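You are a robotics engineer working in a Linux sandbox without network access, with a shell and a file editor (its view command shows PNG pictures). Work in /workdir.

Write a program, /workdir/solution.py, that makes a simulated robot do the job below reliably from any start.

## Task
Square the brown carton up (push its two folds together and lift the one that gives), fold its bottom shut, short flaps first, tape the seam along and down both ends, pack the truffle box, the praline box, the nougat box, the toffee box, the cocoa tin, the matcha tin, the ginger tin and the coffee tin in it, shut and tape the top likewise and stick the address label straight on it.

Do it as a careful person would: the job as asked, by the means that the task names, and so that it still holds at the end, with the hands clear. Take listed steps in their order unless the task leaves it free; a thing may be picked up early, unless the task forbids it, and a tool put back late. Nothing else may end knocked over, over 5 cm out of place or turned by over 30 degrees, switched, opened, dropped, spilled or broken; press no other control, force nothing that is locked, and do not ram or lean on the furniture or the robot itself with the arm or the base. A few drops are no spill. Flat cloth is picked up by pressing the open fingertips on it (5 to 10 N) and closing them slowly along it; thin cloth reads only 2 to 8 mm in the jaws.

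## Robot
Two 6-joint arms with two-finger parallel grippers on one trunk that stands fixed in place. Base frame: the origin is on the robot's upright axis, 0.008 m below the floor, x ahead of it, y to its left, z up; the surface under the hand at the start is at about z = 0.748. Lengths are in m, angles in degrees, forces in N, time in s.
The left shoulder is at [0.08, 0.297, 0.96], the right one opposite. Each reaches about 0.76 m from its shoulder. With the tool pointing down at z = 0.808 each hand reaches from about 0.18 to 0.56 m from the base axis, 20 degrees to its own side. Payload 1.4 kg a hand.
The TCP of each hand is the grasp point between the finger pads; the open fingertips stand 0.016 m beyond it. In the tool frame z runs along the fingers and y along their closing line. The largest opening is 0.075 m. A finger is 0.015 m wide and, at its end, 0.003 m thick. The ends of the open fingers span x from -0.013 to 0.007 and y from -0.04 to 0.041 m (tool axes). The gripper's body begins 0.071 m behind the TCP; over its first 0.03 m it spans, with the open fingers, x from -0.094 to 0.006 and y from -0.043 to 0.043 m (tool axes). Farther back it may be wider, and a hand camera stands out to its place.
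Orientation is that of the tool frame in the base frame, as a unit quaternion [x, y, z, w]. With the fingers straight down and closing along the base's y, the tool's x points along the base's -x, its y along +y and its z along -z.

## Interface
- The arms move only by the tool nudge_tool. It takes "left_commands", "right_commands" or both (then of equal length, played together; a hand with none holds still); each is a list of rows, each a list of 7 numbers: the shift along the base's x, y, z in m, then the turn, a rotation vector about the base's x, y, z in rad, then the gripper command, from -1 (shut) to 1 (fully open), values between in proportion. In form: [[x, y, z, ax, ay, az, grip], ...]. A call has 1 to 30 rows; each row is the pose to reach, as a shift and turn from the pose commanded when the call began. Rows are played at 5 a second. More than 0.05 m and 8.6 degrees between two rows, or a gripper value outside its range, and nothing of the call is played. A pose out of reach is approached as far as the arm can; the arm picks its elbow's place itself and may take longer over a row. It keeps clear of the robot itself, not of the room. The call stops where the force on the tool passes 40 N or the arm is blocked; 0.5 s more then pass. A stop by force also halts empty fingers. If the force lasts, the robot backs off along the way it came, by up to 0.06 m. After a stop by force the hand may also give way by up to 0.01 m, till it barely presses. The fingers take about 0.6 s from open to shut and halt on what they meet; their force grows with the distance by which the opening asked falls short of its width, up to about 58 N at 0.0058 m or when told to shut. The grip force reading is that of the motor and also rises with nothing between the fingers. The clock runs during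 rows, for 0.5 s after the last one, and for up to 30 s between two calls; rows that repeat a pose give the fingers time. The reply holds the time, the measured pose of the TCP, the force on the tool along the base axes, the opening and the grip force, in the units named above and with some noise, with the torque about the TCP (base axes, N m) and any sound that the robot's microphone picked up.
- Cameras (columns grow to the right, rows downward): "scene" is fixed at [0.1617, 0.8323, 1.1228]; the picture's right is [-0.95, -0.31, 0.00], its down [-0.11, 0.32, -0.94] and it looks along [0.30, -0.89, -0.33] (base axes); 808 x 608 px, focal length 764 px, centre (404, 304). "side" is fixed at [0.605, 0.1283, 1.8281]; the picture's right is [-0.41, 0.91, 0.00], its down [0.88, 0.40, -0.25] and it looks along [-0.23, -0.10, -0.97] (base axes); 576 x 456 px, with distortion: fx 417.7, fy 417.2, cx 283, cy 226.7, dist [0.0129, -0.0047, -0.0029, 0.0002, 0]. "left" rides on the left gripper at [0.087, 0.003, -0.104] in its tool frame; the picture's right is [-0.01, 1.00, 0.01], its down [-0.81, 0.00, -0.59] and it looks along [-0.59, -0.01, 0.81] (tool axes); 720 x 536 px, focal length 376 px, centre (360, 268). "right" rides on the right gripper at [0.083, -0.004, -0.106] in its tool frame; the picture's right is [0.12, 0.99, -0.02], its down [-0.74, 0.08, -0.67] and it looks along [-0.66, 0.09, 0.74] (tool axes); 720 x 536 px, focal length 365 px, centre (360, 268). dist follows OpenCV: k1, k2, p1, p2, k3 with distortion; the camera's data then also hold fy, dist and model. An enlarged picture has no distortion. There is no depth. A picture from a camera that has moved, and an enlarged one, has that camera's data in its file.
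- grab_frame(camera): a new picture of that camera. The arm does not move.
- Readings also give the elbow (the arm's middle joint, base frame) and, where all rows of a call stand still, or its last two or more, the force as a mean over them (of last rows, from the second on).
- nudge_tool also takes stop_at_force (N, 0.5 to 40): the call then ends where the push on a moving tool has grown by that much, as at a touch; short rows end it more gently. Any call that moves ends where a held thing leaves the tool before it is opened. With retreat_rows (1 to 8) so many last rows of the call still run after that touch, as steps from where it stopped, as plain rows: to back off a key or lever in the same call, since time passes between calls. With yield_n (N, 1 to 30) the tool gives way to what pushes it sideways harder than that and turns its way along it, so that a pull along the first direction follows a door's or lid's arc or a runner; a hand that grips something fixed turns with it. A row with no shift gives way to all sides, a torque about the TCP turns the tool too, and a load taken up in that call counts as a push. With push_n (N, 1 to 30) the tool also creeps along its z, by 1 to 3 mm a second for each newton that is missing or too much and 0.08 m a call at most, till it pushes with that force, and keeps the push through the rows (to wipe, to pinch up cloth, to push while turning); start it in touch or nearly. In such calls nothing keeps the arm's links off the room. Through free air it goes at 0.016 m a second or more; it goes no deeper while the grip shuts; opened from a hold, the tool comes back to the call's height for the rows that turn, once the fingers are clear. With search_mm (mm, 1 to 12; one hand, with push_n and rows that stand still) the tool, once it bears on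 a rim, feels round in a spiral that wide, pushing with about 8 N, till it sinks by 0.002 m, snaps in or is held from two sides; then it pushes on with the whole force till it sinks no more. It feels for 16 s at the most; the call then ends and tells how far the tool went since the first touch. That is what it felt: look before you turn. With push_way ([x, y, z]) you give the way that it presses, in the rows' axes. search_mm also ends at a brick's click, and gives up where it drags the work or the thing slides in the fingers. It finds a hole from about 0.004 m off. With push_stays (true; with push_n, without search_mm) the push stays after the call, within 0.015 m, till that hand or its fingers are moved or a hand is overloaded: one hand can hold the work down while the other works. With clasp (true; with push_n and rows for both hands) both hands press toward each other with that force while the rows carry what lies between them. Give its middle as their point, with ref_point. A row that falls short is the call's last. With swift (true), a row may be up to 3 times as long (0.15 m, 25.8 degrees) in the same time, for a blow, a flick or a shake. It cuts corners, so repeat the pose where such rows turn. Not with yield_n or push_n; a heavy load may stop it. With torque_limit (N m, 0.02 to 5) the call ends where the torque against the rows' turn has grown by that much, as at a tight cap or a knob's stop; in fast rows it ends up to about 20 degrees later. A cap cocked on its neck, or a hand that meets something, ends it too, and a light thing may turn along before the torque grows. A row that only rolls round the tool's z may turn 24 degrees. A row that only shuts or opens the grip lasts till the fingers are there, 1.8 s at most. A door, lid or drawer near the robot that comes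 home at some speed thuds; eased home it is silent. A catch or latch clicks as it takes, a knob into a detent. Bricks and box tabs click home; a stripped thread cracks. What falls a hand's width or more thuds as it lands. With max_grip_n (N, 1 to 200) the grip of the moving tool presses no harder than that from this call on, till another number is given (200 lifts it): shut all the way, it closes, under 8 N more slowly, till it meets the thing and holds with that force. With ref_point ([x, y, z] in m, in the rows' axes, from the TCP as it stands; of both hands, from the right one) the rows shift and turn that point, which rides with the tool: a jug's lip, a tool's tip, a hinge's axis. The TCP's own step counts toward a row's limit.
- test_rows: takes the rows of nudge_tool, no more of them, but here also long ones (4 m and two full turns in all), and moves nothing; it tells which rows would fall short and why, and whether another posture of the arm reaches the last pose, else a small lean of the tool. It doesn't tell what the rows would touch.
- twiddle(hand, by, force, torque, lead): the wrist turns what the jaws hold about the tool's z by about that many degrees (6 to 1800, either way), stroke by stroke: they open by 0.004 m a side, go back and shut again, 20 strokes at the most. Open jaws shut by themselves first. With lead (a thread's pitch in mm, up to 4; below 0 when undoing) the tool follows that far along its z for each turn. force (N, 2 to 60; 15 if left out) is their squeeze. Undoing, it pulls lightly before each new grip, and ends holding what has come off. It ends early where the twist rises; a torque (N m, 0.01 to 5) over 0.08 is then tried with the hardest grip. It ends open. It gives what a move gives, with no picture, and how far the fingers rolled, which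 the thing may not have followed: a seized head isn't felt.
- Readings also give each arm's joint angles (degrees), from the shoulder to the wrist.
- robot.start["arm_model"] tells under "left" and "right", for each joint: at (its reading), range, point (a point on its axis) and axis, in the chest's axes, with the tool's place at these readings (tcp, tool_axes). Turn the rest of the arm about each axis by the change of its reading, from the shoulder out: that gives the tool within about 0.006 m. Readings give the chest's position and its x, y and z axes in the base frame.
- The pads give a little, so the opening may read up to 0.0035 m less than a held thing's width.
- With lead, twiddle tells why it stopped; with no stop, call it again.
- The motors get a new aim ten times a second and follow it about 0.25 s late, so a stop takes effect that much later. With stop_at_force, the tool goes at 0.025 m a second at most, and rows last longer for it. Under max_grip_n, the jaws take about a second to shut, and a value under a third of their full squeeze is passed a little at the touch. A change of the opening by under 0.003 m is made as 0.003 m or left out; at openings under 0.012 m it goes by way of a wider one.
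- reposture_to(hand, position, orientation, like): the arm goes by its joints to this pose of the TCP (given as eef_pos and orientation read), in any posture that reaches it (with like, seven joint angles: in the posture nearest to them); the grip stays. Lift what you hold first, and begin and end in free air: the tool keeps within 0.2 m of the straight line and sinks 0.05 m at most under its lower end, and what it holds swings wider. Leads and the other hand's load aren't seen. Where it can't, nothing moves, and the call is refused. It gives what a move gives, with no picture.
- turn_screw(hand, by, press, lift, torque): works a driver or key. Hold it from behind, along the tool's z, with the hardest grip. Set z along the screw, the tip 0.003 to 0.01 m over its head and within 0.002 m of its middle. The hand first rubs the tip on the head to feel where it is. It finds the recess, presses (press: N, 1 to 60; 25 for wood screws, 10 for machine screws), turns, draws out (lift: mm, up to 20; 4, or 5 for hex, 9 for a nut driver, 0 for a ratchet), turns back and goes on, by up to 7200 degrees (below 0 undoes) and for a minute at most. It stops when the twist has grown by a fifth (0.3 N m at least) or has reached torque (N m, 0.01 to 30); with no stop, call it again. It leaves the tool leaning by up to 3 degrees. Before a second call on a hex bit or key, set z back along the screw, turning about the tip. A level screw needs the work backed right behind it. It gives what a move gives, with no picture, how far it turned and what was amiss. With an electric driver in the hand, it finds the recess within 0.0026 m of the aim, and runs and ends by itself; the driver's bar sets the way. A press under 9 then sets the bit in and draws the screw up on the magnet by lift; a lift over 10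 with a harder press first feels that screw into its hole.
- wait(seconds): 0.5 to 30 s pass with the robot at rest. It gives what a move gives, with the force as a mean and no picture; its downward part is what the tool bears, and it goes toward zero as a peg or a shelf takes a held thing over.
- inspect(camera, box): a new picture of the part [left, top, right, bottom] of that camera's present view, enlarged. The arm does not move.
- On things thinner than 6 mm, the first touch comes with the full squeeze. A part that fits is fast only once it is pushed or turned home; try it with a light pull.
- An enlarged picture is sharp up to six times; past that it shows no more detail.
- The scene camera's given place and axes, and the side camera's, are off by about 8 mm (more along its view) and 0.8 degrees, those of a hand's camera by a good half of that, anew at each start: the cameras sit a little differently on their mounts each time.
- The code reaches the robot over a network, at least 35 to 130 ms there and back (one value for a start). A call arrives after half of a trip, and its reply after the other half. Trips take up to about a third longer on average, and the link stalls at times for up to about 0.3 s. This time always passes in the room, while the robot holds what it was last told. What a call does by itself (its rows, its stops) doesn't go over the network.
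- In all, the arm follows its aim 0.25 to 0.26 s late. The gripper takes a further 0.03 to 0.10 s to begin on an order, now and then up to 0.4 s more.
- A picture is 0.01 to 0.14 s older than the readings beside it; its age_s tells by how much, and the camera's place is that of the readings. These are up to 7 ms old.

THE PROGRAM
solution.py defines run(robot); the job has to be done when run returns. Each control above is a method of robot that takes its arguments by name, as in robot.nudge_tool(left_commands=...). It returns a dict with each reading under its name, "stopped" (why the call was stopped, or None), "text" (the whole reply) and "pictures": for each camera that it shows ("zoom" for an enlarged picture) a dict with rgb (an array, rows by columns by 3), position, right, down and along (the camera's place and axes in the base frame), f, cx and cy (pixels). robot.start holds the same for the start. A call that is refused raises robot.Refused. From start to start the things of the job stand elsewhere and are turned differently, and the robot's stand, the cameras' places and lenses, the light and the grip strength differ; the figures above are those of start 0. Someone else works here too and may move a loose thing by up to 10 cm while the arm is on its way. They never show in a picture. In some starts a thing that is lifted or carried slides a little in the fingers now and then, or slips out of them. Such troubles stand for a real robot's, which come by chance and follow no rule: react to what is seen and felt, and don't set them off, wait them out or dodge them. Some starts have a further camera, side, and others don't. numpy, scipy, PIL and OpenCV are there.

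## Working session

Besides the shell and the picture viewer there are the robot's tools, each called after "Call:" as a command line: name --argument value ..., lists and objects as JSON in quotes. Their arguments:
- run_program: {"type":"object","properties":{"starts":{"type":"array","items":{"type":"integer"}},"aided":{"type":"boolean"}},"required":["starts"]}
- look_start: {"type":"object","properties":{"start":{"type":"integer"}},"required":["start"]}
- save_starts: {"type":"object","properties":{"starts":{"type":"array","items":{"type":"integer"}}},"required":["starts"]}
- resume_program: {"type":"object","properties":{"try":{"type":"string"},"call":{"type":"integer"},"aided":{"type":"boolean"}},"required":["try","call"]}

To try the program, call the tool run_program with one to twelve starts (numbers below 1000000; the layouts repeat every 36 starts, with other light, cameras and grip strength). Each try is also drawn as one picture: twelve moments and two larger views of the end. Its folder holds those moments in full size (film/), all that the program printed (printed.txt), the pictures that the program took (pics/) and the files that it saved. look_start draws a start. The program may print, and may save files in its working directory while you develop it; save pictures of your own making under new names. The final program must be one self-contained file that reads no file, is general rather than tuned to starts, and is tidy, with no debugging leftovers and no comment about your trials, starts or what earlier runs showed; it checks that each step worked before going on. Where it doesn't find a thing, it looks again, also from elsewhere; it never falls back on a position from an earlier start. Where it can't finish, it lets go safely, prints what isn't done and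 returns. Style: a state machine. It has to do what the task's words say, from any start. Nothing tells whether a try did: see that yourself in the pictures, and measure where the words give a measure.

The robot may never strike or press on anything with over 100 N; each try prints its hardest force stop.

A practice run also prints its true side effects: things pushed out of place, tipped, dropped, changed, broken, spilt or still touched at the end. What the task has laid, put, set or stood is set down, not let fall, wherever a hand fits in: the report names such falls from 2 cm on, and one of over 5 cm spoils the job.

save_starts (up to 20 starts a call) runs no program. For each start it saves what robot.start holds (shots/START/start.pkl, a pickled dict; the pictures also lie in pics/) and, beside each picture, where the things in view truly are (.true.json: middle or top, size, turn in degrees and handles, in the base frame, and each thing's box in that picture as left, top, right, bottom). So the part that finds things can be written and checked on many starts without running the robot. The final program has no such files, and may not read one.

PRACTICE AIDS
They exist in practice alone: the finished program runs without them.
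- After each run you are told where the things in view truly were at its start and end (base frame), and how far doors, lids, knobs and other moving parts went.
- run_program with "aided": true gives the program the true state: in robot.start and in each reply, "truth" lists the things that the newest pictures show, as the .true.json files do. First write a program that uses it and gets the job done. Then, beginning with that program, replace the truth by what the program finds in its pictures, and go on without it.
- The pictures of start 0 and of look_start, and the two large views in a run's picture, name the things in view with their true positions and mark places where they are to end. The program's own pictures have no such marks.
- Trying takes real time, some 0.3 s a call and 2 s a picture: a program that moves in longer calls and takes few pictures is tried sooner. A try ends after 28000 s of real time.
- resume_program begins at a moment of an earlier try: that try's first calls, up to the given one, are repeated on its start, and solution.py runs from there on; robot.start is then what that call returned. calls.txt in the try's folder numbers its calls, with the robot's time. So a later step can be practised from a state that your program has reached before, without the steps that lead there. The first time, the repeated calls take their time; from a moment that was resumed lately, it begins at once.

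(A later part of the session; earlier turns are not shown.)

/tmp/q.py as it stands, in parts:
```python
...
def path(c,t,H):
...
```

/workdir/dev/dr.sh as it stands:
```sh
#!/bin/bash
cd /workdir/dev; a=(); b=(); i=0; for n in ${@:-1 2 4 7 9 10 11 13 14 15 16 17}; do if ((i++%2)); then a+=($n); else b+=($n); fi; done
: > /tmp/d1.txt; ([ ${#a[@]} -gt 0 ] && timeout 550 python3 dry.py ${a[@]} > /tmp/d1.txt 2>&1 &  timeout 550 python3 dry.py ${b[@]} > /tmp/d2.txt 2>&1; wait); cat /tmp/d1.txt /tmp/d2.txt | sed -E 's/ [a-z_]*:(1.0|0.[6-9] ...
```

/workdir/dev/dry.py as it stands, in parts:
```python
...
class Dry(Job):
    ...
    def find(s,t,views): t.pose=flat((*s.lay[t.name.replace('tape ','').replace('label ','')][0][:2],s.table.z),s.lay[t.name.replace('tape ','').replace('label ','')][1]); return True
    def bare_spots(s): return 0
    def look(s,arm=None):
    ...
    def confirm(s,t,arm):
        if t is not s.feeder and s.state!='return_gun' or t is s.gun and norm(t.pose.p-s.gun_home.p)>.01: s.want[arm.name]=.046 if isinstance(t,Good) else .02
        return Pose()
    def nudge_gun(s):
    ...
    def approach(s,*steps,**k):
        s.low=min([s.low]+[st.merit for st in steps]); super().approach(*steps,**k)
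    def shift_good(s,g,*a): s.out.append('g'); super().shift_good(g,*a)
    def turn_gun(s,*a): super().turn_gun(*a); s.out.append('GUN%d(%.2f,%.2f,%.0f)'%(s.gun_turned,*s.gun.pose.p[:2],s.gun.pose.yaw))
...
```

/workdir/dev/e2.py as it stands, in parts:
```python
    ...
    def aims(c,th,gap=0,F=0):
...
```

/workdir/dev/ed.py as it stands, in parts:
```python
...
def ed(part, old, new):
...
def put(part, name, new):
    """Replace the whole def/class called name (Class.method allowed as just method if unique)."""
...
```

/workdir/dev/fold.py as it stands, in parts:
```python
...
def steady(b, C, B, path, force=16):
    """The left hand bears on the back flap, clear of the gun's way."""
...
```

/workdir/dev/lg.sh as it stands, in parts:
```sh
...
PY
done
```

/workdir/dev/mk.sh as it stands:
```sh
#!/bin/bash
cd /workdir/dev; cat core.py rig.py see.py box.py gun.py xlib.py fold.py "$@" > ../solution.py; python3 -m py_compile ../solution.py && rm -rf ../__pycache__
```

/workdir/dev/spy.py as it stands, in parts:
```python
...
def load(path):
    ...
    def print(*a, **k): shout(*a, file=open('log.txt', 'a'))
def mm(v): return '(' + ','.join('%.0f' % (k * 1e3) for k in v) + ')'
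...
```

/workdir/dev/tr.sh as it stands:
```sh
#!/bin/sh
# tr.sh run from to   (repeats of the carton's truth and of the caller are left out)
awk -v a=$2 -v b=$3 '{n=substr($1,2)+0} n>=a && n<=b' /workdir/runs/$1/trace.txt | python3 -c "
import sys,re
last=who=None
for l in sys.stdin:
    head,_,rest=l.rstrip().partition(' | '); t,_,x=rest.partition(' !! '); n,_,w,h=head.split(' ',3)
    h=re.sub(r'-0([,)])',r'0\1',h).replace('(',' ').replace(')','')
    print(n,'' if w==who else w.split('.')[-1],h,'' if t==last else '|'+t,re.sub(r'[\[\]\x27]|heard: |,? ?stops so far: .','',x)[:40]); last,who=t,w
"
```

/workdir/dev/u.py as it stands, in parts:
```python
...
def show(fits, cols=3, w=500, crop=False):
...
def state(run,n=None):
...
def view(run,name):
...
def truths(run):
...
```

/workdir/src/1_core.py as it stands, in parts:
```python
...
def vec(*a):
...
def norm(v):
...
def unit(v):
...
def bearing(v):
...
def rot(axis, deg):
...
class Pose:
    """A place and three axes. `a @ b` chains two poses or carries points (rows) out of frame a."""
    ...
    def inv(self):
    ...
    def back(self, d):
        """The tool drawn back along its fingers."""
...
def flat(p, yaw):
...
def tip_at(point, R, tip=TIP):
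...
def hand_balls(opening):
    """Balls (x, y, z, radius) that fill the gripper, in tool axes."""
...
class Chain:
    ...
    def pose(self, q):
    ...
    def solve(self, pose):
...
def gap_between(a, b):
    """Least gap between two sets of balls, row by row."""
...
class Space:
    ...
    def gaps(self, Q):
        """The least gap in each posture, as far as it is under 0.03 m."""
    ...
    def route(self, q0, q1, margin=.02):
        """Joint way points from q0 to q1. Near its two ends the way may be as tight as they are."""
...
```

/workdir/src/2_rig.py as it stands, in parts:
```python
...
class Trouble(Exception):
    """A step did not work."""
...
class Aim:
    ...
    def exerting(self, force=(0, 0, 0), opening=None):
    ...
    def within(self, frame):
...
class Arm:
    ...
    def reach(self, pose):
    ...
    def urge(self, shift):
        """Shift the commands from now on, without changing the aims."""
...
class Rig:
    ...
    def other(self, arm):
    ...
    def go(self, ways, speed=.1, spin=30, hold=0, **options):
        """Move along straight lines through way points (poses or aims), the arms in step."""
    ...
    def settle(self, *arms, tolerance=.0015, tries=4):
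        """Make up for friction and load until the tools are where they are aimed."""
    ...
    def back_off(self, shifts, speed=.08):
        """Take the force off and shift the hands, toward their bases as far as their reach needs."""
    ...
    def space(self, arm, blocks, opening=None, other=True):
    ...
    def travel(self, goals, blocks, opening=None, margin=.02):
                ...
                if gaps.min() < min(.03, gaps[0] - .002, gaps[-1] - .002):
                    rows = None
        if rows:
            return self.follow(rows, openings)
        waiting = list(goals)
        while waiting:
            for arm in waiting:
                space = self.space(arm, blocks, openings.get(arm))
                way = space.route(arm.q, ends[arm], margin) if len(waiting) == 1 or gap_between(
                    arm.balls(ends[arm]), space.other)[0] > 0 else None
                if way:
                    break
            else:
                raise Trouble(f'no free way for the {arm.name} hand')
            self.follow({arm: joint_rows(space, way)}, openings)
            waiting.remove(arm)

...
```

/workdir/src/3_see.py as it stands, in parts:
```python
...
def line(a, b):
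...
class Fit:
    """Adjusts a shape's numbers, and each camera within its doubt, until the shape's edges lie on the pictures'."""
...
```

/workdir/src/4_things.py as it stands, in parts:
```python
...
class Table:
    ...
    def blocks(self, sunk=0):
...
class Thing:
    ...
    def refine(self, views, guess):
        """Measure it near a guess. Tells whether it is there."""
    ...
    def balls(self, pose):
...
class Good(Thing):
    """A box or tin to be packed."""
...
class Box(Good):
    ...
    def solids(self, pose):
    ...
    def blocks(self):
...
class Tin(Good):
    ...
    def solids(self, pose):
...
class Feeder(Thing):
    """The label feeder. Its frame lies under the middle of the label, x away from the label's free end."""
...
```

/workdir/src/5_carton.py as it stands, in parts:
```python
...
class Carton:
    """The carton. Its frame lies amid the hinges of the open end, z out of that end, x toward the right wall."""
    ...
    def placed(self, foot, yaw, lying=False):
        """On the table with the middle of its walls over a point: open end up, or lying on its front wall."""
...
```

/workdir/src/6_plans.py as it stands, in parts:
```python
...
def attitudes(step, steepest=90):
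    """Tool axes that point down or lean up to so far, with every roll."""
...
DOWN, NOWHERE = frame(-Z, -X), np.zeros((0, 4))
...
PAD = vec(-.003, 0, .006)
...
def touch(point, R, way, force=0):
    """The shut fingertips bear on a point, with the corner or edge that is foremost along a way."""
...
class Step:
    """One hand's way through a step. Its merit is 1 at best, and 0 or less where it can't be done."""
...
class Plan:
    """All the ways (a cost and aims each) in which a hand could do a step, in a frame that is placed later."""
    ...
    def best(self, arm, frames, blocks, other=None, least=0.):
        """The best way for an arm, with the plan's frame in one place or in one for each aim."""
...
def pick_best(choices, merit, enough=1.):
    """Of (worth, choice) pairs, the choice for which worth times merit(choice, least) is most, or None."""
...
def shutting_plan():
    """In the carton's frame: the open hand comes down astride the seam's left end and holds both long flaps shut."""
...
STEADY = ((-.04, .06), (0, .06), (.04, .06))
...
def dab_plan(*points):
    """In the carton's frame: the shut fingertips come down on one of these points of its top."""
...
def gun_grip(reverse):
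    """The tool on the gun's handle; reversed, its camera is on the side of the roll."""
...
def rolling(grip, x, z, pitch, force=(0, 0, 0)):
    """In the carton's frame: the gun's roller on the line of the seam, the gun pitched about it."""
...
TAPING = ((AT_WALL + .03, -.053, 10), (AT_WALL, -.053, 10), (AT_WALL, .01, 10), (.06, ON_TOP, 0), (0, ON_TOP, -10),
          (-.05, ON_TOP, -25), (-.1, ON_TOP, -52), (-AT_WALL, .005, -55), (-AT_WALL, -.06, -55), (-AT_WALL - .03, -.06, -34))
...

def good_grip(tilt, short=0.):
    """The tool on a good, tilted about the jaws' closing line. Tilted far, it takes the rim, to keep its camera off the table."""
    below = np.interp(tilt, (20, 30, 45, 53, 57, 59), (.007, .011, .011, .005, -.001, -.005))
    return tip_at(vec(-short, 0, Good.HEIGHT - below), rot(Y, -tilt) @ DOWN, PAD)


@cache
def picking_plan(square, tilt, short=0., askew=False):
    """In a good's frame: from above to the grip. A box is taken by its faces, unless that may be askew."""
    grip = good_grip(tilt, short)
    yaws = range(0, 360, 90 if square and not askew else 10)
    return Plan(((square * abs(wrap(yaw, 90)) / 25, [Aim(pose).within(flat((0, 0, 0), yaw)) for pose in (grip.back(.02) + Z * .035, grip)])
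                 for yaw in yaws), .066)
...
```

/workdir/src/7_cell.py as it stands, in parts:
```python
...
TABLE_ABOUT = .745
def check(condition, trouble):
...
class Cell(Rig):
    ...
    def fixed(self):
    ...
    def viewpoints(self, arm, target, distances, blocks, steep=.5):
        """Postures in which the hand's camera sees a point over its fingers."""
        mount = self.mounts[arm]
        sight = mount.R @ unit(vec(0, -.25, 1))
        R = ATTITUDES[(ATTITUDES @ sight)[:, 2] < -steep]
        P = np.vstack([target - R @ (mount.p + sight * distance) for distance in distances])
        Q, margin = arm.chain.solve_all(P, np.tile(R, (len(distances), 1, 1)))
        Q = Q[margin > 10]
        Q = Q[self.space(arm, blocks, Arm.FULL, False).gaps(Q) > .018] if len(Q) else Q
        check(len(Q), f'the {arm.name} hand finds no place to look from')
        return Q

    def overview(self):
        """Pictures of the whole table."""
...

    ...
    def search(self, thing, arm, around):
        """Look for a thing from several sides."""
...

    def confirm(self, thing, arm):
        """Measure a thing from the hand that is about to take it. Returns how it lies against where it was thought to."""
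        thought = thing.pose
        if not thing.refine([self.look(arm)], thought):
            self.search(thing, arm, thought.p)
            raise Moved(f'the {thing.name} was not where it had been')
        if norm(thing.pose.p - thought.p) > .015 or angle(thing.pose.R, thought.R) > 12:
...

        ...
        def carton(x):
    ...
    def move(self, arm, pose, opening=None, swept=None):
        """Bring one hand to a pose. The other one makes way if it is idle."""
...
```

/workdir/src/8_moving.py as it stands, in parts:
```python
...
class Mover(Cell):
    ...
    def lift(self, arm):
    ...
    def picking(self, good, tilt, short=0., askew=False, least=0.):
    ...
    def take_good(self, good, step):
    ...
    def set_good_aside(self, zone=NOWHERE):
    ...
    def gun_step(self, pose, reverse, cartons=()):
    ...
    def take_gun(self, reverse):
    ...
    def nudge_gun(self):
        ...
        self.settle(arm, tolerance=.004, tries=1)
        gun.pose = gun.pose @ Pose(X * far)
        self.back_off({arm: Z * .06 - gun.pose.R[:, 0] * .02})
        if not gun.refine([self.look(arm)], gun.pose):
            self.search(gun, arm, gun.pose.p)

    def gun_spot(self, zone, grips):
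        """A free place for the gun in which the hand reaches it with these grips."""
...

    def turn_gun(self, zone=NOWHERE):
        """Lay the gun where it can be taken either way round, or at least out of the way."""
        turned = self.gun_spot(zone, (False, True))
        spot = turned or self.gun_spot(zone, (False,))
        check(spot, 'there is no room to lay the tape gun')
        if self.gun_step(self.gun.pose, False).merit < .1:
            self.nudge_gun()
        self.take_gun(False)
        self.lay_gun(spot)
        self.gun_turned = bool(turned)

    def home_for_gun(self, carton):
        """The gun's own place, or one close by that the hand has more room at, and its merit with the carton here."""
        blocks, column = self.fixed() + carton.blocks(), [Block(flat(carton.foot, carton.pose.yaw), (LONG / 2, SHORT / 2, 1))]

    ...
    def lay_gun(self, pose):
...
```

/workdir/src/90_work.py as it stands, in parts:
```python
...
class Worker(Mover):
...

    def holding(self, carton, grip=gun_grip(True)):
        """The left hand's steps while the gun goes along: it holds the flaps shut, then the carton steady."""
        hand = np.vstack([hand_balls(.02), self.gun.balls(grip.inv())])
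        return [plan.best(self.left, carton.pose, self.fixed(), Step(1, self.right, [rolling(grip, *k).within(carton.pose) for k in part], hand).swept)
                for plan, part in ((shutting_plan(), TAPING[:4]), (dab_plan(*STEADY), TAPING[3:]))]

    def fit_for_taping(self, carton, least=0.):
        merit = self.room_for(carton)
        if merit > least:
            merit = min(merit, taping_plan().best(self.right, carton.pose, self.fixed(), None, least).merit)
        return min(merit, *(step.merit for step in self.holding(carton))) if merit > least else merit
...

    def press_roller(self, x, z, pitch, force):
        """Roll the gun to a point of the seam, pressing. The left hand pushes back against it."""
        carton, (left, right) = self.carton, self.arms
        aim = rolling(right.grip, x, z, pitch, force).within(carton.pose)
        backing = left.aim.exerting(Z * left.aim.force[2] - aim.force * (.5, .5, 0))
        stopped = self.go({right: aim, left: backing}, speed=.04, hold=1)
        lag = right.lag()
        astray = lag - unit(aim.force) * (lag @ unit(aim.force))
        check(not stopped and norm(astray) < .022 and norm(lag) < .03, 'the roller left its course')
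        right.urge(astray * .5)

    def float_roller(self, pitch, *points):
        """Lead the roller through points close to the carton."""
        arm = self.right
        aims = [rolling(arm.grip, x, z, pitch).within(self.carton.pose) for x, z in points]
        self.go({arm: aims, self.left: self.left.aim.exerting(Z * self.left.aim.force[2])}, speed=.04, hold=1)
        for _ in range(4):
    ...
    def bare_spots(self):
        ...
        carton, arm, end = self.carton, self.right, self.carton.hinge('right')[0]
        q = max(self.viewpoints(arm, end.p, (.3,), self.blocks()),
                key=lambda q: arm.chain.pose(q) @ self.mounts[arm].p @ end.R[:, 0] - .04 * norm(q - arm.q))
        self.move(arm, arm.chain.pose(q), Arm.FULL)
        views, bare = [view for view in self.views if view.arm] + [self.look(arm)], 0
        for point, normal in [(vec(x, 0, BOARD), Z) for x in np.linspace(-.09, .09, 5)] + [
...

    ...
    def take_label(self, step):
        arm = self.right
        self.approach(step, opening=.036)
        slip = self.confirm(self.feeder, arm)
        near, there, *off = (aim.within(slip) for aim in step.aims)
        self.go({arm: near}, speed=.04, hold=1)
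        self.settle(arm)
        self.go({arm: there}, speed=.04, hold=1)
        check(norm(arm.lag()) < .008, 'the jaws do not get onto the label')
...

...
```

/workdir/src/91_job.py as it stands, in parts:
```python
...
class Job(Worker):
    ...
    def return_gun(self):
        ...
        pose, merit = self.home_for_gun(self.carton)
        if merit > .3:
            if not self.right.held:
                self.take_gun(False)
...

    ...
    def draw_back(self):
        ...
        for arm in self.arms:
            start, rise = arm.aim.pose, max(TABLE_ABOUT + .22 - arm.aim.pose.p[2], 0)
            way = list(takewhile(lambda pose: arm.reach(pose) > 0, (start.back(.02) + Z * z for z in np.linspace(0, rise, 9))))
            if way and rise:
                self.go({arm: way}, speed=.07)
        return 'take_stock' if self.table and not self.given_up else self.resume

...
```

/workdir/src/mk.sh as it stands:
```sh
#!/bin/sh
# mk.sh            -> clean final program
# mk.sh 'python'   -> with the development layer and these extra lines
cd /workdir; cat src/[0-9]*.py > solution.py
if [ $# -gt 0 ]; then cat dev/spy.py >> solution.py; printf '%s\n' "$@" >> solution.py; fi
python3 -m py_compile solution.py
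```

```bash
cd /workdir/dev; ./q <<'EOF'
from u import *
for run,ns in (('076_2',(874,875,876,944)),('076_10',(875,876)),('076_4',None),('073_0',None),('076_15',None)):
    T=truths(run); j=state(run)
    L=[l.split() for l in open('/workdir/runs/%s_start%s/trace.txt'%tuple(run.split('_')))]
    N=[int(l[0][1:]) for l in L if 'roller' in l[2]]
    out=[]
    for n in N:
        if n not in T: continue
        a=T[n][1]; B=[arm.chain.balls(x[0],hand_balls(x[1])) for arm,x in zip(j.arms,a)]
        D=np.linalg.norm(B[0][0][0][:,None]-B[1][0][0][None],axis=2)-B[0][1][:,None]-B[1][1]
        i,k=np.unravel_index(D.argmin(),D.shape); out.append((n,D.min()*1e3,i,k,np.degrees(a[0][0]).round()))
    for lo,hi in ((0,500),(500,900),(900,2000)):
        o=[k for k in out if lo<k[0]<hi]
        if o: print(run,'%d gap %.0f l%d r%d %s'%min(o,key=lambda k:k[1]))
print(len(j.left.chain.link),len(hand_balls(0)))
EOF
ls ../runs/076_start2/v | sort -n | tail -22 | tr '\n' ' '; ls ../runs/076_start2/film
```

```text
076_2 305 gap 40 l4 r30 [28. 50. 55. 47. 55. 22.]
076_2 876 gap 40 l8 r30 [ 25.  56.  67.  15.  45. -22.]
076_2 944 gap 41 l8 r31 [ 26.  56.  67.  14.  45. -21.]
076_10 360 gap 49 l46 r15 [28. 60. 38. 69. 47. 36.]
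076_10 879 gap 44 l4 r31 [23. 51. 74. 12. 45.  8.]
076_10 988 gap 32 l3 r30 [28. 55. 59. 38. 55.  6.]
076_4 331 gap 47 l46 r15 [27. 57. 42. 67. 47. 36.]
076_4 845 gap 39 l4 r30 [28. 64. 42. 45. 57.  8.]
073_0 393 gap 45 l46 r15 [30. 44. 63. 44. 56. 24.]
073_0 877 gap 28 l2 r39 [ 25.  38.  96.   5.  44. -23.]
076_15 309 gap 37 l3 r30 [22. 59. 47. 47. 36.  6.]
12 39
830s.pkl 841l.pkl 842r.pkl 843s.pkl 846r.pkl 855l.pkl 856s.pkl 858l.pkl 859s.pkl 882l.pkl 883s.pkl 892l.pkl 893s.pkl 904l.pkl 905r.pkl 906s.pkl 908r.pkl 913r.pkl 922l.pkl 923s.pkl 925l.pkl 926s.pkl 00_0s.png
01_173s.png
02_458s.png
03_692s.png
04_892s.png
05_1115s.png
06_1200s.png
07_1305s.png
08_1355s.png
09_1410s.png
10_1501s.png
11_1571s.png
```

View /workdir/runs/076_start2/film.png

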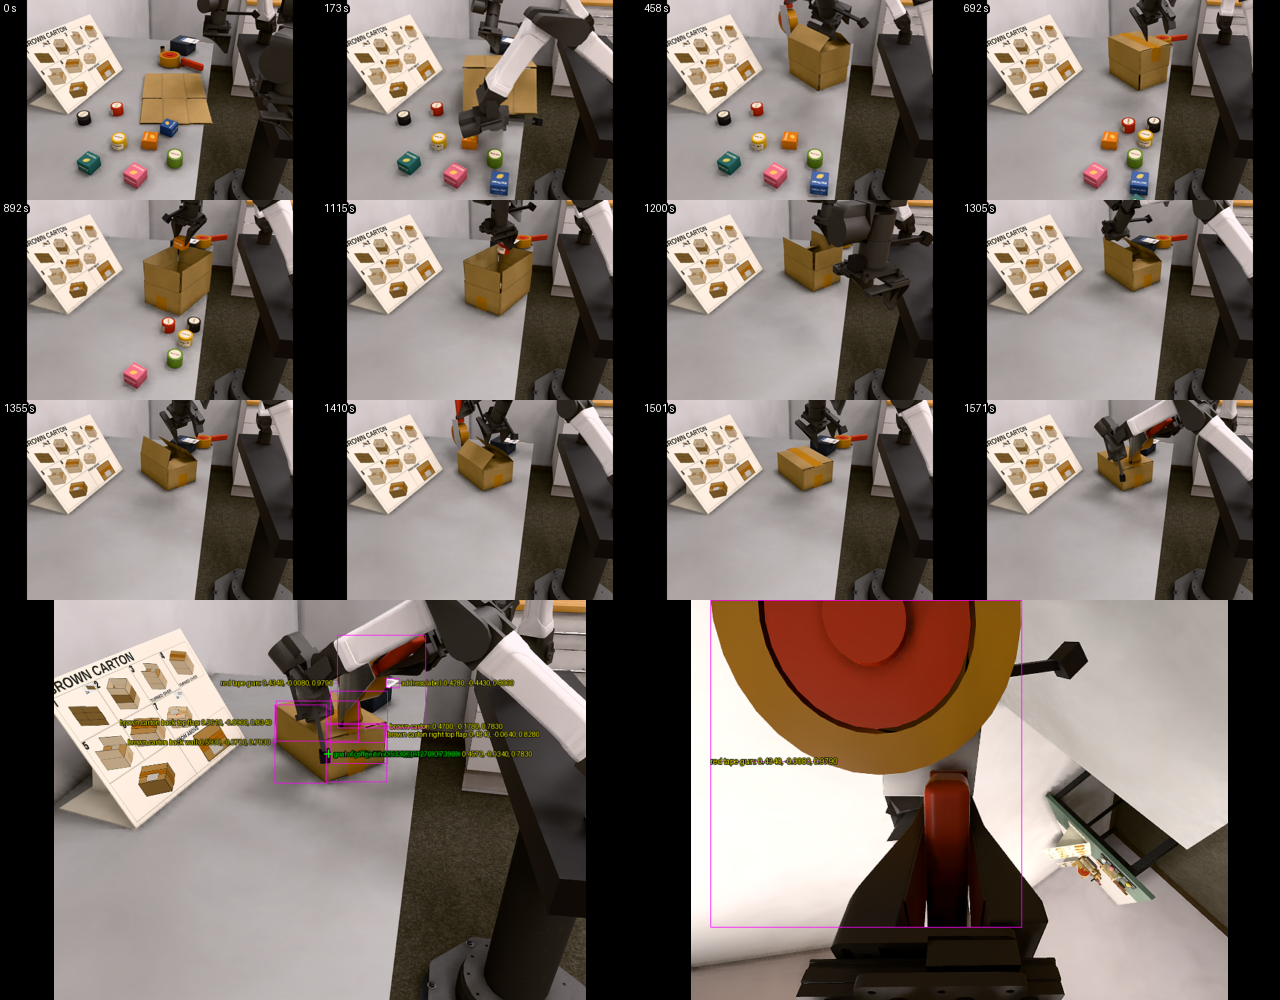

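```bash
cd /workdir/dev; ./q <<'EOF'
from u import *
for run in ('076_2','076_10','076_4','073_0','076_15'):
    T=truths(run); j=state(run)
    L=[l.split() for l in open('/workdir/runs/%s_start%s/trace.txt'%tuple(run.split('_')))]
    out=[]; last=[None,None]
    W={int(l[0][1:]):('roller' in l[2],'reach' in l) for l in L}
    for n in sorted(T):
        a=T[n][1]; last=[x[3] if x[3] is not None else k for x,k in zip(a,last)]
        if not W.get(n,(0,))[0]: continue
        B=[arm.nominal.balls(q-arm.errors[:6],hand_balls(x[1])) for arm,q,x in zip(j.arms,last,a)]
        D=np.linalg.norm(B[0][0][0][:,None]-B[1][0][0][None],axis=2)-B[0][1][:,None]-B[1][1]
        i,k=np.unravel_index(D.argmin(),D.shape); out.append((n,D.min()*1e3,i,k,W[n][1]))
    for lo,hi in ((0,500),(500,900),(900,2000)):
        o=[k for k in out if lo<k[0]<hi and not k[4]]
        if o: print(run,'%d gap %.0f l%d r%d %s'%min(o,key=lambda k:k[1]),end='; ')
    print(['%d gap %.0f l%d r%d %s'%k for k in out if k[4]])
j=state('076_2',843)
for closed,x in ((False,.43),(False,.48),(True,.44),(True,.475),(True,.53)):
    c=Carton(closed=closed).placed(vec(x,-.125,j.table.z),-48); grip=gun_grip(True)
    hand = np.vstack([hand_balls(.02), j.gun.balls(grip.inv())])
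    C,r=Step(1, j.right, [rolling(grip, *k).within(c.pose) for k in TAPING[3:]], hand).swept
    own=np.tile(np.arange(12+len(hand))<51,7); o=''
    for extra in (0,.01,.02,.03,.04):
        s=dab_plan(*STEADY).best(j.left,c.pose,j.fixed(),(C,r+extra*own))
        o+=' %.2f %s %s'%(s.merit,mm(c.pose.inv()@(s.aims[0].pose@s.aims[0].at))[:4],np.round(s.aims[0].pose.R[:2,2],1)) if s.merit>0 else ' -'
    print(closed,x,o)
print([mm(p.foot) for p in j.places])
EOF
```

```text
076_2 305 gap 31 l4 r24 False; 076_2 875 gap 31 l8 r30 False; 076_2 943 gap 33 l8 r30 False; ['876 gap 16 l7 r12 True', '944 gap 20 l7 r13 True']
076_10 358 gap 53 l46 r14 False; 076_10 875 gap 40 l6 r13 False; 076_10 988 gap 23 l4 r30 False; ['876 gap 10 l4 r30 True']
076_4 330 gap 53 l46 r14 False; 076_4 845 gap 24 l4 r30 False; []
073_0 384 gap 59 l4 r24 False; 073_0 877 gap 1 l3 r30 False; []
076_15 309 gap 41 l4 r24 False; []
False 0.43  0.78 (-40 [-0.2 -0.7] 0.65 (-40 [-0.2 -0.7] 0.62 (-40 [ 0.2 -0.8] 0.42 (-40 [ 0.2 -0.8] 0.02 (-40 [ 0.2 -0.8]
False 0.48  0.62 (-40 [-0.1 -0.9] 0.62 (-40 [ 0.2 -0.8] 0.52 (-40 [ 0.2 -0.8] 0.11 (-40 [ 0.2 -0.8] -
True 0.44  0.79 (-40 [-0.2 -0.7] 0.75 (-40 [ 0.1 -0.7] 0.71 (-40 [ 0.1 -0.7] 0.62 (-40 [ 0.2 -0.8] 0.50 (-40 [ 0.2 -0.8]
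True 0.475  0.75 (-40 [ 0.1 -0.7] 0.68 (-40 [ 0.1 -0.7] 0.62 (-40 [ 0.2 -0.8] 0.62 (-40 [ 0.2 -0.8] 0.28 (-40 [ 0.2 -0.8]
True 0.53  0.62 (-40 [ 0.2 -0.8] 0.61 (-40 [ 0.2 -0.8] 0.33 (-40 [ 0.2 -0.8] - -
['(445,-130,735)', '(445,50,735)', '(475,-130,735)']
```

```bash
cd /workdir/dev; grep -A12 "check_tape -> label" ../runs/076_start4/log.txt | cut -c1-120; ./q <<'EOF'
from u import *
j=state('076_4',873); F=[]
names=sorted((int(os.path.basename(f)[:-5]),os.path.basename(f)[:-4]) for f in glob.glob('/workdir/runs/076_start4/v/*r.pkl'))
for run,n,j in [('076_4',k,j) for i,k in names if 876<i<881][:1]+[('076_10','1022r',state('076_10',1015))]:
    v=view(run,n); t=j.feeder
    f=Fit(lambda x: t.solids(flat(x[:3], x[3])), [*t.pose.p, t.pose.yaw], (.01, .01, .0015, t.TURN), [v], step=6); F.append(f); print(n,f.share,f.count,f.x-[*t.pose.p,t.pose.yaw])
show(F,2,600)
import json
for n in range(18):
    try: T=json.load(open(glob.glob(f'/workdir/shots/{n}/pics/*scene.true.json')[0]))
    except Exception as e: continue
    T=T['things'] if isinstance(T,dict) else T
    print(n,sorted([round(math.dist(t['centre'][:2],(.06,.3))*100) for t in T if t['name'].endswith(('box','tin'))])[-3:],end=' ')
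EOF
```

```text
= check_tape -> label #873 1388s cpu65
  #877 see 1.20 (507,-143,54) y-44 UP c90 f90/90/88/92 | T(508,-139,53) y-43 t90 c91 f90/95/90/90?
  #886 label feeder off (-6,-1) -1
label: the label feeder was not where it had been
= label -> draw_back #886 1409s cpu67
= draw_back -> take_stock #888 1414s cpu67
  #892 see 1.19 (507,-142,54) y-44 UP c90 f90/90/88/92 | T(508,-139,53) y-43 t90 c91 f90/95/90/90?
= take_stock -> label #892 1418s cpu68
  #896 see 1.19 (507,-142,54) y-44 UP c90 f90/90/88/92 | T(508,-139,53) y-43 t90 c91 f90/95/90/90?
  #906 label feeder off (-7,-1) -1
label: the label feeder was not where it had been
= label -> draw_back #906 1437s cpu69
= draw_back -> take_stock #907 1439s cpu69
880r 0.18383883405476809 29.414213448762894 [ 0.003 -0.001 -0.     0.347]
1022r 0.40332039116191215 59.288097500801086 [ 0.007 -0.002  0.001 -0.982]
0 [42, 46, 54] 1 [62, 63, 70] 2 [62, 64, 71] 3 [47, 50, 57] 4 [46, 53, 59] 5 [57, 57, 63] 6 [59, 67, 67] 7 [54, 60, 63] 8 [50, 51, 58] 9 [50, 56, 63] 10 [61, 63, 66] 11 [62, 64, 69] 12 [42, 48, 60] 13 [58, 66, 71] 14 [51, 59, 61] 15 [64, 69, 72] 16 [45, 58, 60] 17 [51, 56, 61] 
```

View /tmp/g.png

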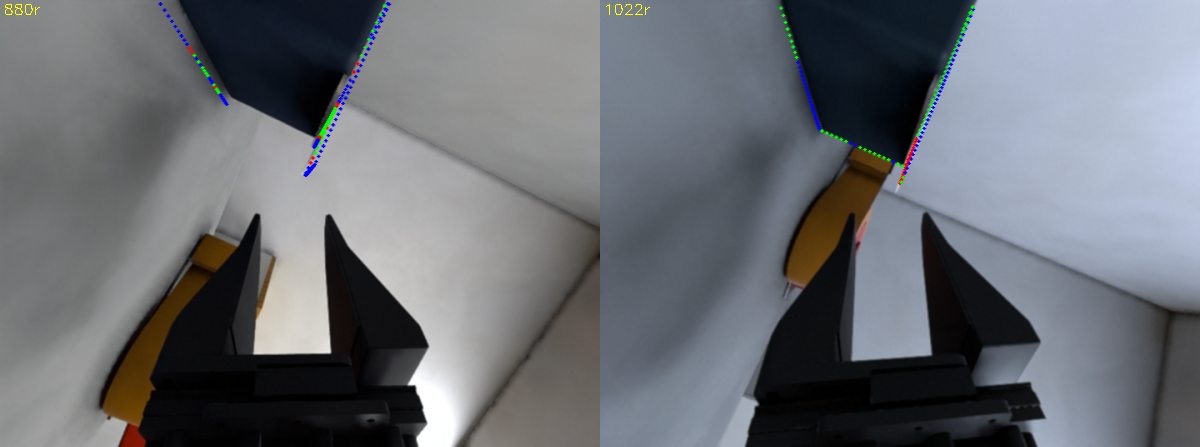

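```bash
cd /workdir/dev; sed -n '/pack -> stand/,/fold -> tape #843/p' ../runs/076_start2/log.txt | grep see | cut -c1-100 | head -10; ./q <<'EOF'
from ed import *
ed(7,"Q = Q[self.space(arm, blocks, Arm.FULL, False).gaps(Q) > .018]","Q = Q[self.space(arm, blocks, Arm.FULL, bool(self.other(arm).held)).gaps(Q) > .018]")
ed(7,'''    def overview(self):''','''    def aim_camera(self, arm, target, cost):
        """Bring a hand to the posture of least cost from which it sees a point."""
        self.move(arm, arm.chain.pose(min(self.viewpoints(arm, target, (.22, .3), self.blocks()), key=cost)), Arm.FULL)

    def overview(self):''')
ed(90,'''        q = max(self.viewpoints(arm, end.p, (.3,), self.blocks()),
                key=lambda q: arm.chain.pose(q) @ self.mounts[arm].p @ end.R[:, 0] - .04 * norm(q - arm.q))
        self.move(arm, arm.chain.pose(q), Arm.FULL)
''','''        self.aim_camera(arm, end.p, lambda q: .06 * norm(q - arm.q) - unit(end.inv() @ arm.chain.pose(q) @ self.mounts[arm].p)[0])
''')
ed(90,'''        self.approach(step, opening=.036)
        slip = self.confirm(self.feeder, arm)
        near, there, *off = (aim.within(slip) for aim in step.aims)
        self.go({arm: near}, speed=.04, hold=1)
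        self.settle(arm)
''','''        self.aim_camera(arm, self.feeder.pose.p + Z * Feeder.HEIGHT, lambda q: norm(q - arm.solve(step.aims[0].pose)[0]))
        slip = self.confirm(self.feeder, arm)
        near, there, *off = (aim.within(slip) for aim in step.aims)
        self.approach(Step(1, arm, [near, there], step.hand), opening=.036)
''')
put(90,'holding','''
    def holding(self, carton, grip=gun_grip(True)):
        """The left hand's steps while the gun goes along: it holds the flaps shut, then the carton steady."""
        steps = []
        for plan, part, wider in ((shutting_plan(), TAPING[:4], 0), (dab_plan(*STEADY), TAPING[3:], .02)):
            hand = np.vstack([hand_balls(.02) + (0, 0, 0, wider), self.gun.balls(grip.inv())])
            gun = Step(1, self.right, [rolling(grip, *k).within(carton.pose) for k in part], hand)
            steps.append(plan.best(self.left, carton.pose, self.fixed(), gun.swept))
        return steps
''')
put(90,'press_roller','''
    def press_roller(self, x, z, pitch, force):
        """Roll the gun to a point of the seam, pressing. The left hand pushes back against it."""
        left, right = self.arms
        aim = rolling(right.grip, x, z, pitch, force).within(self.carton.pose)
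        backing, inward = left.aim.exerting(Z * left.aim.force[2] - aim.force * (.5, .5, 0)), unit(aim.force)
        right.urge(inward * (right.shift @ inward) * -.6)
        for _ in range(3):
            stopped, lag = self.go({right: aim, left: backing}, speed=.04, hold=1), right.lag()
            astray = lag - inward * (lag @ inward)
            check(not stopped and abs(lag @ inward) < .025 and norm(astray) < .035, 'the roller left its course')
            right.urge(astray * .5)
            if norm(astray) < .012:
                return
        raise Trouble('the roller is stuck')
''')
ed(2,'''                way = space.route(arm.q, ends[arm], margin) if len(waiting) == 1 or gap_between(
                    arm.balls(ends[arm]), space.other)[0] > 0 else None
''','''                apart = gap_between(arm.balls(ends[arm]), space.other)[0] > (0 if waiting[1:] else -.035)
                way = space.route(arm.q, ends[arm], margin) if apart else None
''')
ed(91,'''            start, rise = arm.aim.pose, max(TABLE_ABOUT + .22 - arm.aim.pose.p[2], 0)
            way = list(takewhile(lambda pose: arm.reach(pose) > 0, (start.back(.02) + Z * z for z in np.linspace(0, rise, 9))))
            if way and rise:
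                self.go({arm: way}, speed=.07)
''','''            start, other = arm.aim.pose, self.other(arm).balls()
            least = min(gap_between(arm.balls(), other)[0] - .005, -.005)
            way = list(takewhile(lambda pose: arm.reach(pose) > 0 and gap_between(arm.balls(arm.solve(pose)[0]), other)[0] > least, (
                start.back(.02 * (not arm.held)) + Z * z for z in np.linspace(0, max(TABLE_ABOUT + .22 - start.p[2], .05), 9))))
            if way:
                self.go({arm: way}, speed=.07)
''')
put(6,'good_grip','''
def good_grip(tilt, short=0.):
    """The tool on a good, tilted about the jaws' closing line."""
    return tip_at(vec(-short, 0, Good.HEIGHT - np.interp(tilt, (20, 30), (.007, .011))), rot(Y, -tilt) @ DOWN, PAD)


@cache
def dragging_plan():
    """The frame lies amid a good's top, x away from the arm: the fingertips press on it and draw it nearer."""
    return Plan((abs(R[1, 2]) / 3, [touch(vec(x, 0, z), R, -Z, force) for x, z, force in ((.006, .02, 0), (.006, 0, 3), (-.07, 0, 3))])
                for R in attitudes(10, 70) if R[0, 2] > .3)
''')
put(8,'shift_good','''
    def drag_good(self, good):
        arm, top = self.left, good.pose.p + Z * Good.HEIGHT
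        step = dragging_plan().best(arm, flat(top, bearing(top - arm.chain.base)), self.blocks(good))
        check(step.merit > 0, f'the hand cannot get at the {good.name}')
        self.approach(step, opening=0)
        slip = self.confirm(good, arm) @ top - top
        above, on, near = (aim + slip for aim in step.aims)
        self.go({arm: [above, on]}, speed=.04, hold=2)
        self.go({arm: [near, near.exerting() + Z * .03]}, speed=.03, hold=1)
        self.relocate(good, arm, good.pose + (near.pose.p - on.pose.p) * .9)

    def shift_good(self, good, zone=NOWHERE):
        """Put a good where it is handy and out of the way. One that is too far to grip is drawn nearer instead."""
        grips = [(1 - tilt / 100 - short * 15, (tilt, short)) for tilt in (0, 15, 30, 40, 47) for short in (0, .007)]
        grip = pick_best(grips, lambda grip, least: self.picking(good, *grip, True, max(least, .15)).merit)
        if not grip:
            return self.drag_good(good)
        self.take_good(good, self.picking(good, *grip, True))
        self.lift(self.left)
        self.set_good_aside(zone)
''')
ed(8,'''        gun.pose = gun.pose @ Pose(X * far)
        self.back_off({arm: Z * .06 - gun.pose.R[:, 0] * .02})
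        if not gun.refine([self.look(arm)], gun.pose):
            self.search(gun, arm, gun.pose.p)
''','''        self.back_off({arm: Z * .06 - gun.pose.R[:, 0] * .02})
        self.relocate(gun, arm, gun.pose @ Pose(X * far))
''')
ed(7,'''    def confirm(self, thing, arm):''','''    def relocate(self, thing, arm, guess):
        """Measure a thing from a hand, and search for it if it is not near a guess. Tells whether it was."""
        thing.pose = guess
        there = thing.refine([self.look(arm)], guess)
        if not there:
            self.search(thing, arm, guess.p)
        return there

    def confirm(self, thing, arm):''')
ed(7,'''        if not thing.refine([self.look(arm)], thought):
            self.search(thing, arm, thought.p)
''','''        if not self.relocate(thing, arm, thought):
''')
put(8,'turn_gun','''
    def turn_gun(self, zone=NOWHERE):
        """Lay the gun where it can be taken either way round, or at least out of the way."""
        turned = self.gun_spot(zone, (False, True))
        spot = turned or self.gun_spot(zone, (False,))
        check(spot, 'there is no room to lay the tape gun')
        ahead, reverse = (self.gun_step(self.gun.pose, reverse).merit > .1 for reverse in (False, True))
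        reverse = bool(reverse and turned and not ahead)
        if not ahead and not reverse:
            self.nudge_gun()
        self.take_gun(reverse)
        self.lay_gun(spot)
        self.gun_turned = bool(turned)
''')
ed(91,'''        if merit > .3:
            if not self.right.held:''','''        if not self.right.held and self.gun_step(self.gun.pose, False).merit <= 0:
            self.turn_gun()
        elif merit > .3:
            if not self.right.held:''')
ed('dry.py',"    def bare_spots","    def relocate(s,t,arm,g): t.pose=g; s.want.clear(); s.out.append('D'); return True\n    def bare_spots")
EOF
./dr.sh 2 13 15 9; grep "gather -> gather" ../runs/076_start15/log.txt; cd ..;  src/mk.sh "def UNTIL(job): return sum(job.failures.values())>2 or job.state=='turn_over'" "RESUME=334"
```

```text
  #689 see 1.11 (481,-125,54) y-49 UP c90 f2/-0/-0/1 | T(468,-80,52) y-48 t90 c88 f-1/-0/-1/-2?
  #710 see 1.11 (495,-129,53) y-47 UP c90 f64/-1/-1/-1 | T(492,-124,52) y-46 t90 c88 f69/-0/-1/-2?
  #732 see 1.12 (491,-125,54) y-47 UP c90 f64/65/-2/-3 | T(490,-122,52) y-46 t90 c88 f69/69/-1/-2?
  #749 see 1.13 (491,-123,53) y-47 UP c90 f93/65/-2/-1 | T(489,-120,52) y-46 t90 c88 f96/69/-1/-2?
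  #764 see 1.11 (494,-128,54) y-48 UP c90 f93/93/-2/-3 | T(491,-122,52) y-47 t90 c88 f96/93/-1/-2?
  #784 see 1.15 (493,-128,53) y-48 UP c90 f93/93/45/-2 | T(493,-125,52) y-47 t90 c88 f96/93/44/-2?
  #804 see 1.16 (501,-132,53) y-49 UP c90 f93/93/45/13 | T(499,-128,52) y-48 t90 c88 f96/92/44/10?
  #823 see 1.17 (514,-134,53) y-49 UP c90 f93/93/45/12 | T(512,-130,52) y-48 t90 c88 f96/92/44/14?
  #843 see 1.19 (530,-129,53) y-51 UP c90 f93/93/44/49 | T(529,-125,52) y-50 t90 c88 f96/92/44/46?
13 ok cpu 23 sim 1578 g g GUN1(.43,-.65,20) prepare:.5/5s C(.48,-.13,-47) g g g g D g S(.49,-.13,-77) C(.46,.05,-120) pack:.3 C(.48,-.13,-47)
9 ok cpu 24 sim 1642 g g g N D GUN1(.32,-.70,20) C(.43,-.13,-47) S(.43,-.13,-77) C(.40,.02,-120) set_up:.5 g pack:.3 C(.48,-.13,-47) S(.46,-.16,-62) S(.46,-.16,-92)
2 ok cpu 26 sim 1684 g g g GUN1(.29,-.58,20) square:.3 S(.46,.14,-98) C(.41,.15,-98) C(.45,-.13,-47) g g g g D g S(.46,-.13,-77) C(.43,.03,-120) pack:.3 C(.48,-.13,-47) S(.49,-.07,-47)
15 ok cpu 17 sim 1586 g GUN1(.44,-.65,20) square:.4 C(.48,-.13,-47) g g g D g g D g S(.49,-.13,-77) C(.46,.05,-120) pack:.3 C(.48,-.13,-47)
= gather -> gather #349 568s cpu35
= gather -> gather #377 613s cpu36
= gather -> gather #386 630s cpu36
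= gather -> gather #404 663s cpu36
```

Call:
resume_program --try "076_start15" --call 334 --aided true

```text
start 15: the program ran to its end; ended at 695 s after 86 calls; force stops 0; side effects: none; picture: runs/077_start15/film.png
truly, at the start (base frame, m): brown carton middle [0.489, 0.029, 0.735], turned -80.0 degrees; truffle box middle [0.711, 0.058, 0.752], turned 112.0 degrees; brown carton inside top [0.445, 0.021, 0.817], turned -80.0 degrees; praline box middle [0.601, 0.381, 0.752], turned 154.0 degrees; nougat box middle [0.51, 0.219, 0.752], turned -12.0 degrees; toffee box middle [0.386, 0.269, 0.752], turned -41.0 degrees; cocoa tin middle [0.695, 0.206, 0.752], turned -115.0 degrees; matcha tin middle [0.776, 0.199, 0.752], turned 170.0 degrees; ginger tin middle [0.421, 0.415, 0.752], turned -55.0 degrees; coffee tin middle [0.481, 0.341, 0.752], turned 147.0 degrees; address label middle [0.571, -0.491, 0.809], turned -83.0 degrees; brown carton front bottom flap middle [0.399, 0.013, 0.735], turned to 0.0 degrees (shut 90.0, open 0.0); brown carton left bottom flap middle [0.397, 0.048, 0.742], turned to 0.0 degrees (shut 90.0, open 0.0); brown carton back bottom flap middle [0.428, -0.144, 0.745], turned to 0.0 degrees (shut 90.0, open 0.0); brown carton right bottom flap middle [0.438, -0.178, 0.738], turned to -0.0 degrees (shut 90.0, open 0.0); brown carton left wall middle [0.483, 0.064, 0.742], turned to 2.0 degrees (shut 90.0, open 0.0)
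truly, at the end (base frame, m): brown carton middle [0.418, -0.175, 0.865], turned -47.0 degrees; truffle box middle [0.507, 0.419, 0.752], turned 118.0 degrees; brown carton inside top [0.477, -0.119, 0.91], turned -47.0 degrees; praline box middle [0.339, 0.364, 0.752], turned 89.0 degrees; nougat box middle [0.356, 0.484, 0.752], turned -91.0 degrees; toffee box middle [0.386, 0.269, 0.752], turned -41.0 degrees; cocoa tin middle [0.445, 0.498, 0.752], turned -114.0 degrees; matcha tin middle [0.339, 0.205, 0.752], turned 172.0 degrees; ginger tin middle [0.421, 0.415, 0.752], turned -55.0 degrees; coffee tin middle [0.481, 0.341, 0.752], turned 147.0 degrees; address label middle [0.571, -0.491, 0.809], turned -83.0 degrees; brown carton front bottom flap middle [0.447, -0.147, 0.916], turned to 90.3 degrees (shut 90.0, open 0.0); brown carton left bottom flap middle [0.427, -0.067, 0.911], turned to 91.7 degrees (shut 90.0, open 0.0); brown carton left wall middle [0.4, -0.036, 0.865], turned to 87.6 degrees (shut 90.0, open 0.0); brown carton left top flap middle [0.4, -0.036, 0.778], turned to -0.2 degrees (shut 90.0, open 0.0); brown carton right bottom flap middle [0.533, -0.177, 0.91], turned to 92.7 degrees (shut 90.0, open 0.0)
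truly, parts that move: brown carton front bottom flap turns from 90 (shut) to 0 (open) degrees: 0 at the start, -1.7 to 90.3 on the way, 90.3 at the end; brown carton left bottom flap turns from 90 (shut) to 0 (open) degrees: 0 at the start, -1.1 to 156.9 on the way, 91.7 at the end; brown carton back bottom flap turns from 90 (shut) to 0 (open) degrees: 0 at the start, -17.8 to 90.2 on the way, 90.2 at the end; brown carton right bottom flap turns from 90 (shut) to 0 (open) degrees: -0 at the start, -0.6 to 161.1 on the way, 92.7 at the end; brown carton left wall turns from 90 (shut) to 0 (open) degrees: 2 at the start, 2 to 129.4 on the way, 87.6 at the end; brown carton back wall turns from 90 (shut) to 0 (open) degrees: 178 at the start, 86.1 to 178 on the way, 92.4 at the end; brown carton right wall turns from 90 (shut) to 0 (open) degrees: 2 at the start, 2 to 135 on the way, 87.6 at the end; brown carton left top flap turns from 90 (shut) to 0 (open) degrees: 0 at the start, -0.3 to 0 on the way, -0.2 at the end
done 3 {('gather', 3, 0): 1} 420
```

```bash
cd /workdir; dev/lg.sh 077; grep -h "drag_good" runs/077_start15/trace.txt | cut -d'|' -f1 | cut -d' ' -f1,3-; dev/q <<'EOF'
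from u import *
T=truths('077_15'); last={}
for n in sorted(T):
    for k in ('truffle box','matcha tin'):
        t=T[n][0][k]; s=mm(t['centre'])+' t%.0f'%t['tilt']
        if s!=last.get(k) and t['centre'][0]>.58: print(n,k,s); last[k]=s
EOF
dev/tr.sh 076_start2 785 839 | grep -v "travel.* r .* l\|settle" | cut -c1-110
```

```text
--- 077_start15
#348 resumed 076_start15 334.0
#359 gather: the cocoa tin was not where it had been
#380 drag_good.travel l(724,54,68) e(3,4,8) F(6,-3,-1) w0 
#381 drag_good.settle l(720,50,59) e(-1,-0,-2) F(-3,1,-0) w0 
#383 shift_good.drag_good l(718,57,30) e(-5,1,-5) F(-3,2,4) w0 
#384 shift_good.drag_good l(649,82,56) e(-2,-0,-10) F(-0,0,-0) w0 
#400 drag_good.travel l(784,197,63) e(-0,4,3) F(-7,1,2) w0 
#401 drag_good.settle l(785,192,61) e(1,-1,2) F(-1,1,1) w0 
#403 shift_good.drag_good l(784,200,30) e(-4,1,-5) F(-4,1,5) w0 
#404 shift_good.drag_good l(713,209,60) e(1,-1,-5) F(1,0,-2) w0 
335 truffle box (711,58,752) t0
335 matcha tin (776,199,752) t0
384 truffle box (644,82,752) t0
391 truffle box (646,83,752) t0
392 truffle box (640,90,793) t1
403 matcha tin (777,199,752) t0
404 matcha tin (705,209,752) t0
412 matcha tin (705,208,752) t0
413 matcha tin (696,210,797) t0
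#785 travel l 554,-66,200 e -2,6,2 F -8,5,-1 w0 |T(493,-125,52) y-47 t90 c88 f96/93/44/-2? 
#790 bend l 555,-72,186 e -1,0,2 F -1,1,4 w0  
#791  l 552,-71,180 e 3,8,-3 F -1,2,13 w0  
#792  l 546,-77,180 e 4,8,-2 F 0,5,16 w0 |T(493,-125,52) y-47 t90 c88 f96/93/44/3? 
#793  l 524,-96,175 e -9,-4,-4 F -1,3,14 w0 |T(493,-125,52) y-47 t90 c88 f96/93/44/24? 
#794  l 512,-101,157 e -13,-2,-16 F -4,3,10 w0 |T(493,-125,52) y-47 t90 c88 f96/92/44/12? 
#795  l 515,-102,157 e -4,4,-8 F -5,3,6 w0 |T(493,-125,52) y-47 t90 c88 f96/92/44/9? 
#796  l 519,-110,159 e 5,0,3 F -3,2,2 w0  
#797  l 521,-123,156 e 10,-11,22 F 2,-1,7 w0  
#798  l 524,-125,157 e 13,-12,37 F -1,0,12 w0 |T(494,-125,52) y-47 t90 c88 f96/92/44/9? 
#799  l 529,-131,158 e 18,-18,52 F -5,2,16 w0 |T(499,-128,52) y-48 t90 c88 f96/92/44/12? 
#800  l 508,-109,191 e -3,3,-7 F -7,4,-2 w0 |T(499,-128,52) y-48 t90 c88 f96/92/44/10? 
#801 travel l 420,74,254 e 0,2,-4 F 1,-1,0 w75 r 361,-232,306 e 0,-1,-1 F 2,0,1 w75  
#805 travel l 549,-83,198 e 0,6,2 F -8,5,-2 w0  
#807  l 549,-89,195 e 0,-1,-1 F 0,0,0 w0  
#811 bend l 547,-89,184 e -3,0,2 F 1,0,3 w0 |T(499,-128,52) y-48 t90 c88 f96/92/44/11? 
#812  l 530,-99,171 e -12,-3,-8 F -3,-2,14 w0 |T(499,-128,52) y-48 t90 c88 f96/92/44/27? 
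#813  l 531,-100,173 e -3,2,-1 F -5,3,12 w0  
#814  l 525,-107,170 e -2,2,4 F -3,3,12 w0 |T(499,-128,52) y-48 t90 c88 f96/92/44/33? 
#815  l 528,-113,161 e 7,0,5 F -5,3,8 w0 |T(500,-128,52) y-48 t90 c88 f96/92/44/13? 
#816  l 529,-126,158 e 10,-11,24 F -4,1,13 w0 |T(502,-129,52) y-48 t90 c88 f96/92/44/16? 
#817  l 530,-133,158 e 11,-17,38 F -4,2,15 w0 |T(507,-130,52) y-48 t90 c88 f96/92/44/21? 
#818  l 529,-138,155 e 11,-23,49 F -6,2,16 w0 |T(512,-130,52) y-48 t90 c88 f96/92/44/26? 
#819  l 515,-112,190 e -3,3,-7 F 0,-1,-1 w0 |T(512,-130,52) y-48 t90 c88 f96/92/44/14? 
#820 travel l 428,71,256 e 1,2,-1 F 4,-1,1 w75 r 367,-235,305 e -1,0,-1 F -2,1,-1 w75  
#824 travel l 565,-83,200 e 0,7,4 F -9,6,-2 w0  
#826  l 564,-91,192 e -1,-1,-4 F -2,1,-1 w0  
#827  l 564,-91,194 e 0,-1,-2 F 1,-1,0 w0  
#831 bend l 560,-90,184 e -4,1,2 F 3,-1,4 w0 |T(513,-130,52) y-48 t90 c88 f96/92/44/14? 
#832  l 540,-103,168 e -15,-5,-11 F -8,2,11 w0 |T(513,-130,52) y-48 t90 c88 f96/92/44/34? 
#833  l 542,-104,169 e -6,1,-4 F -4,1,11 w0  
#834  l 541,-107,170 e 0,5,4 F -1,2,12 w0 |T(513,-130,52) y-48 t90 c88 f96/92/44/35? 
#835  l 552,-118,171 e 17,-2,16 F -5,4,7 w0 |T(525,-139,52) y-50 t90 c88 f96/92/44/34? 
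#836  l 533,-132,142 e 1,-14,8 F -1,-2,6 w0 |T(525,-139,52) y-50 t90 c88 f96/92/44/63? 
#837  l 529,-132,121 e -4,-14,1 F -2,-3,4 w0 |T(525,-139,52) y-50 t90 c88 f96/92/44/79? 
#838  l 531,-117,105 e -1,2,-1 F -2,-2,7 w0 |T(529,-125,52) y-50 t90 c88 f96/92/44/90? 
#839  l 532,-113,189 e -1,5,-7 F 1,0,-1 w0 |T(529,-125,52) y-50 t90 c88 f96/92/44/46? 
```

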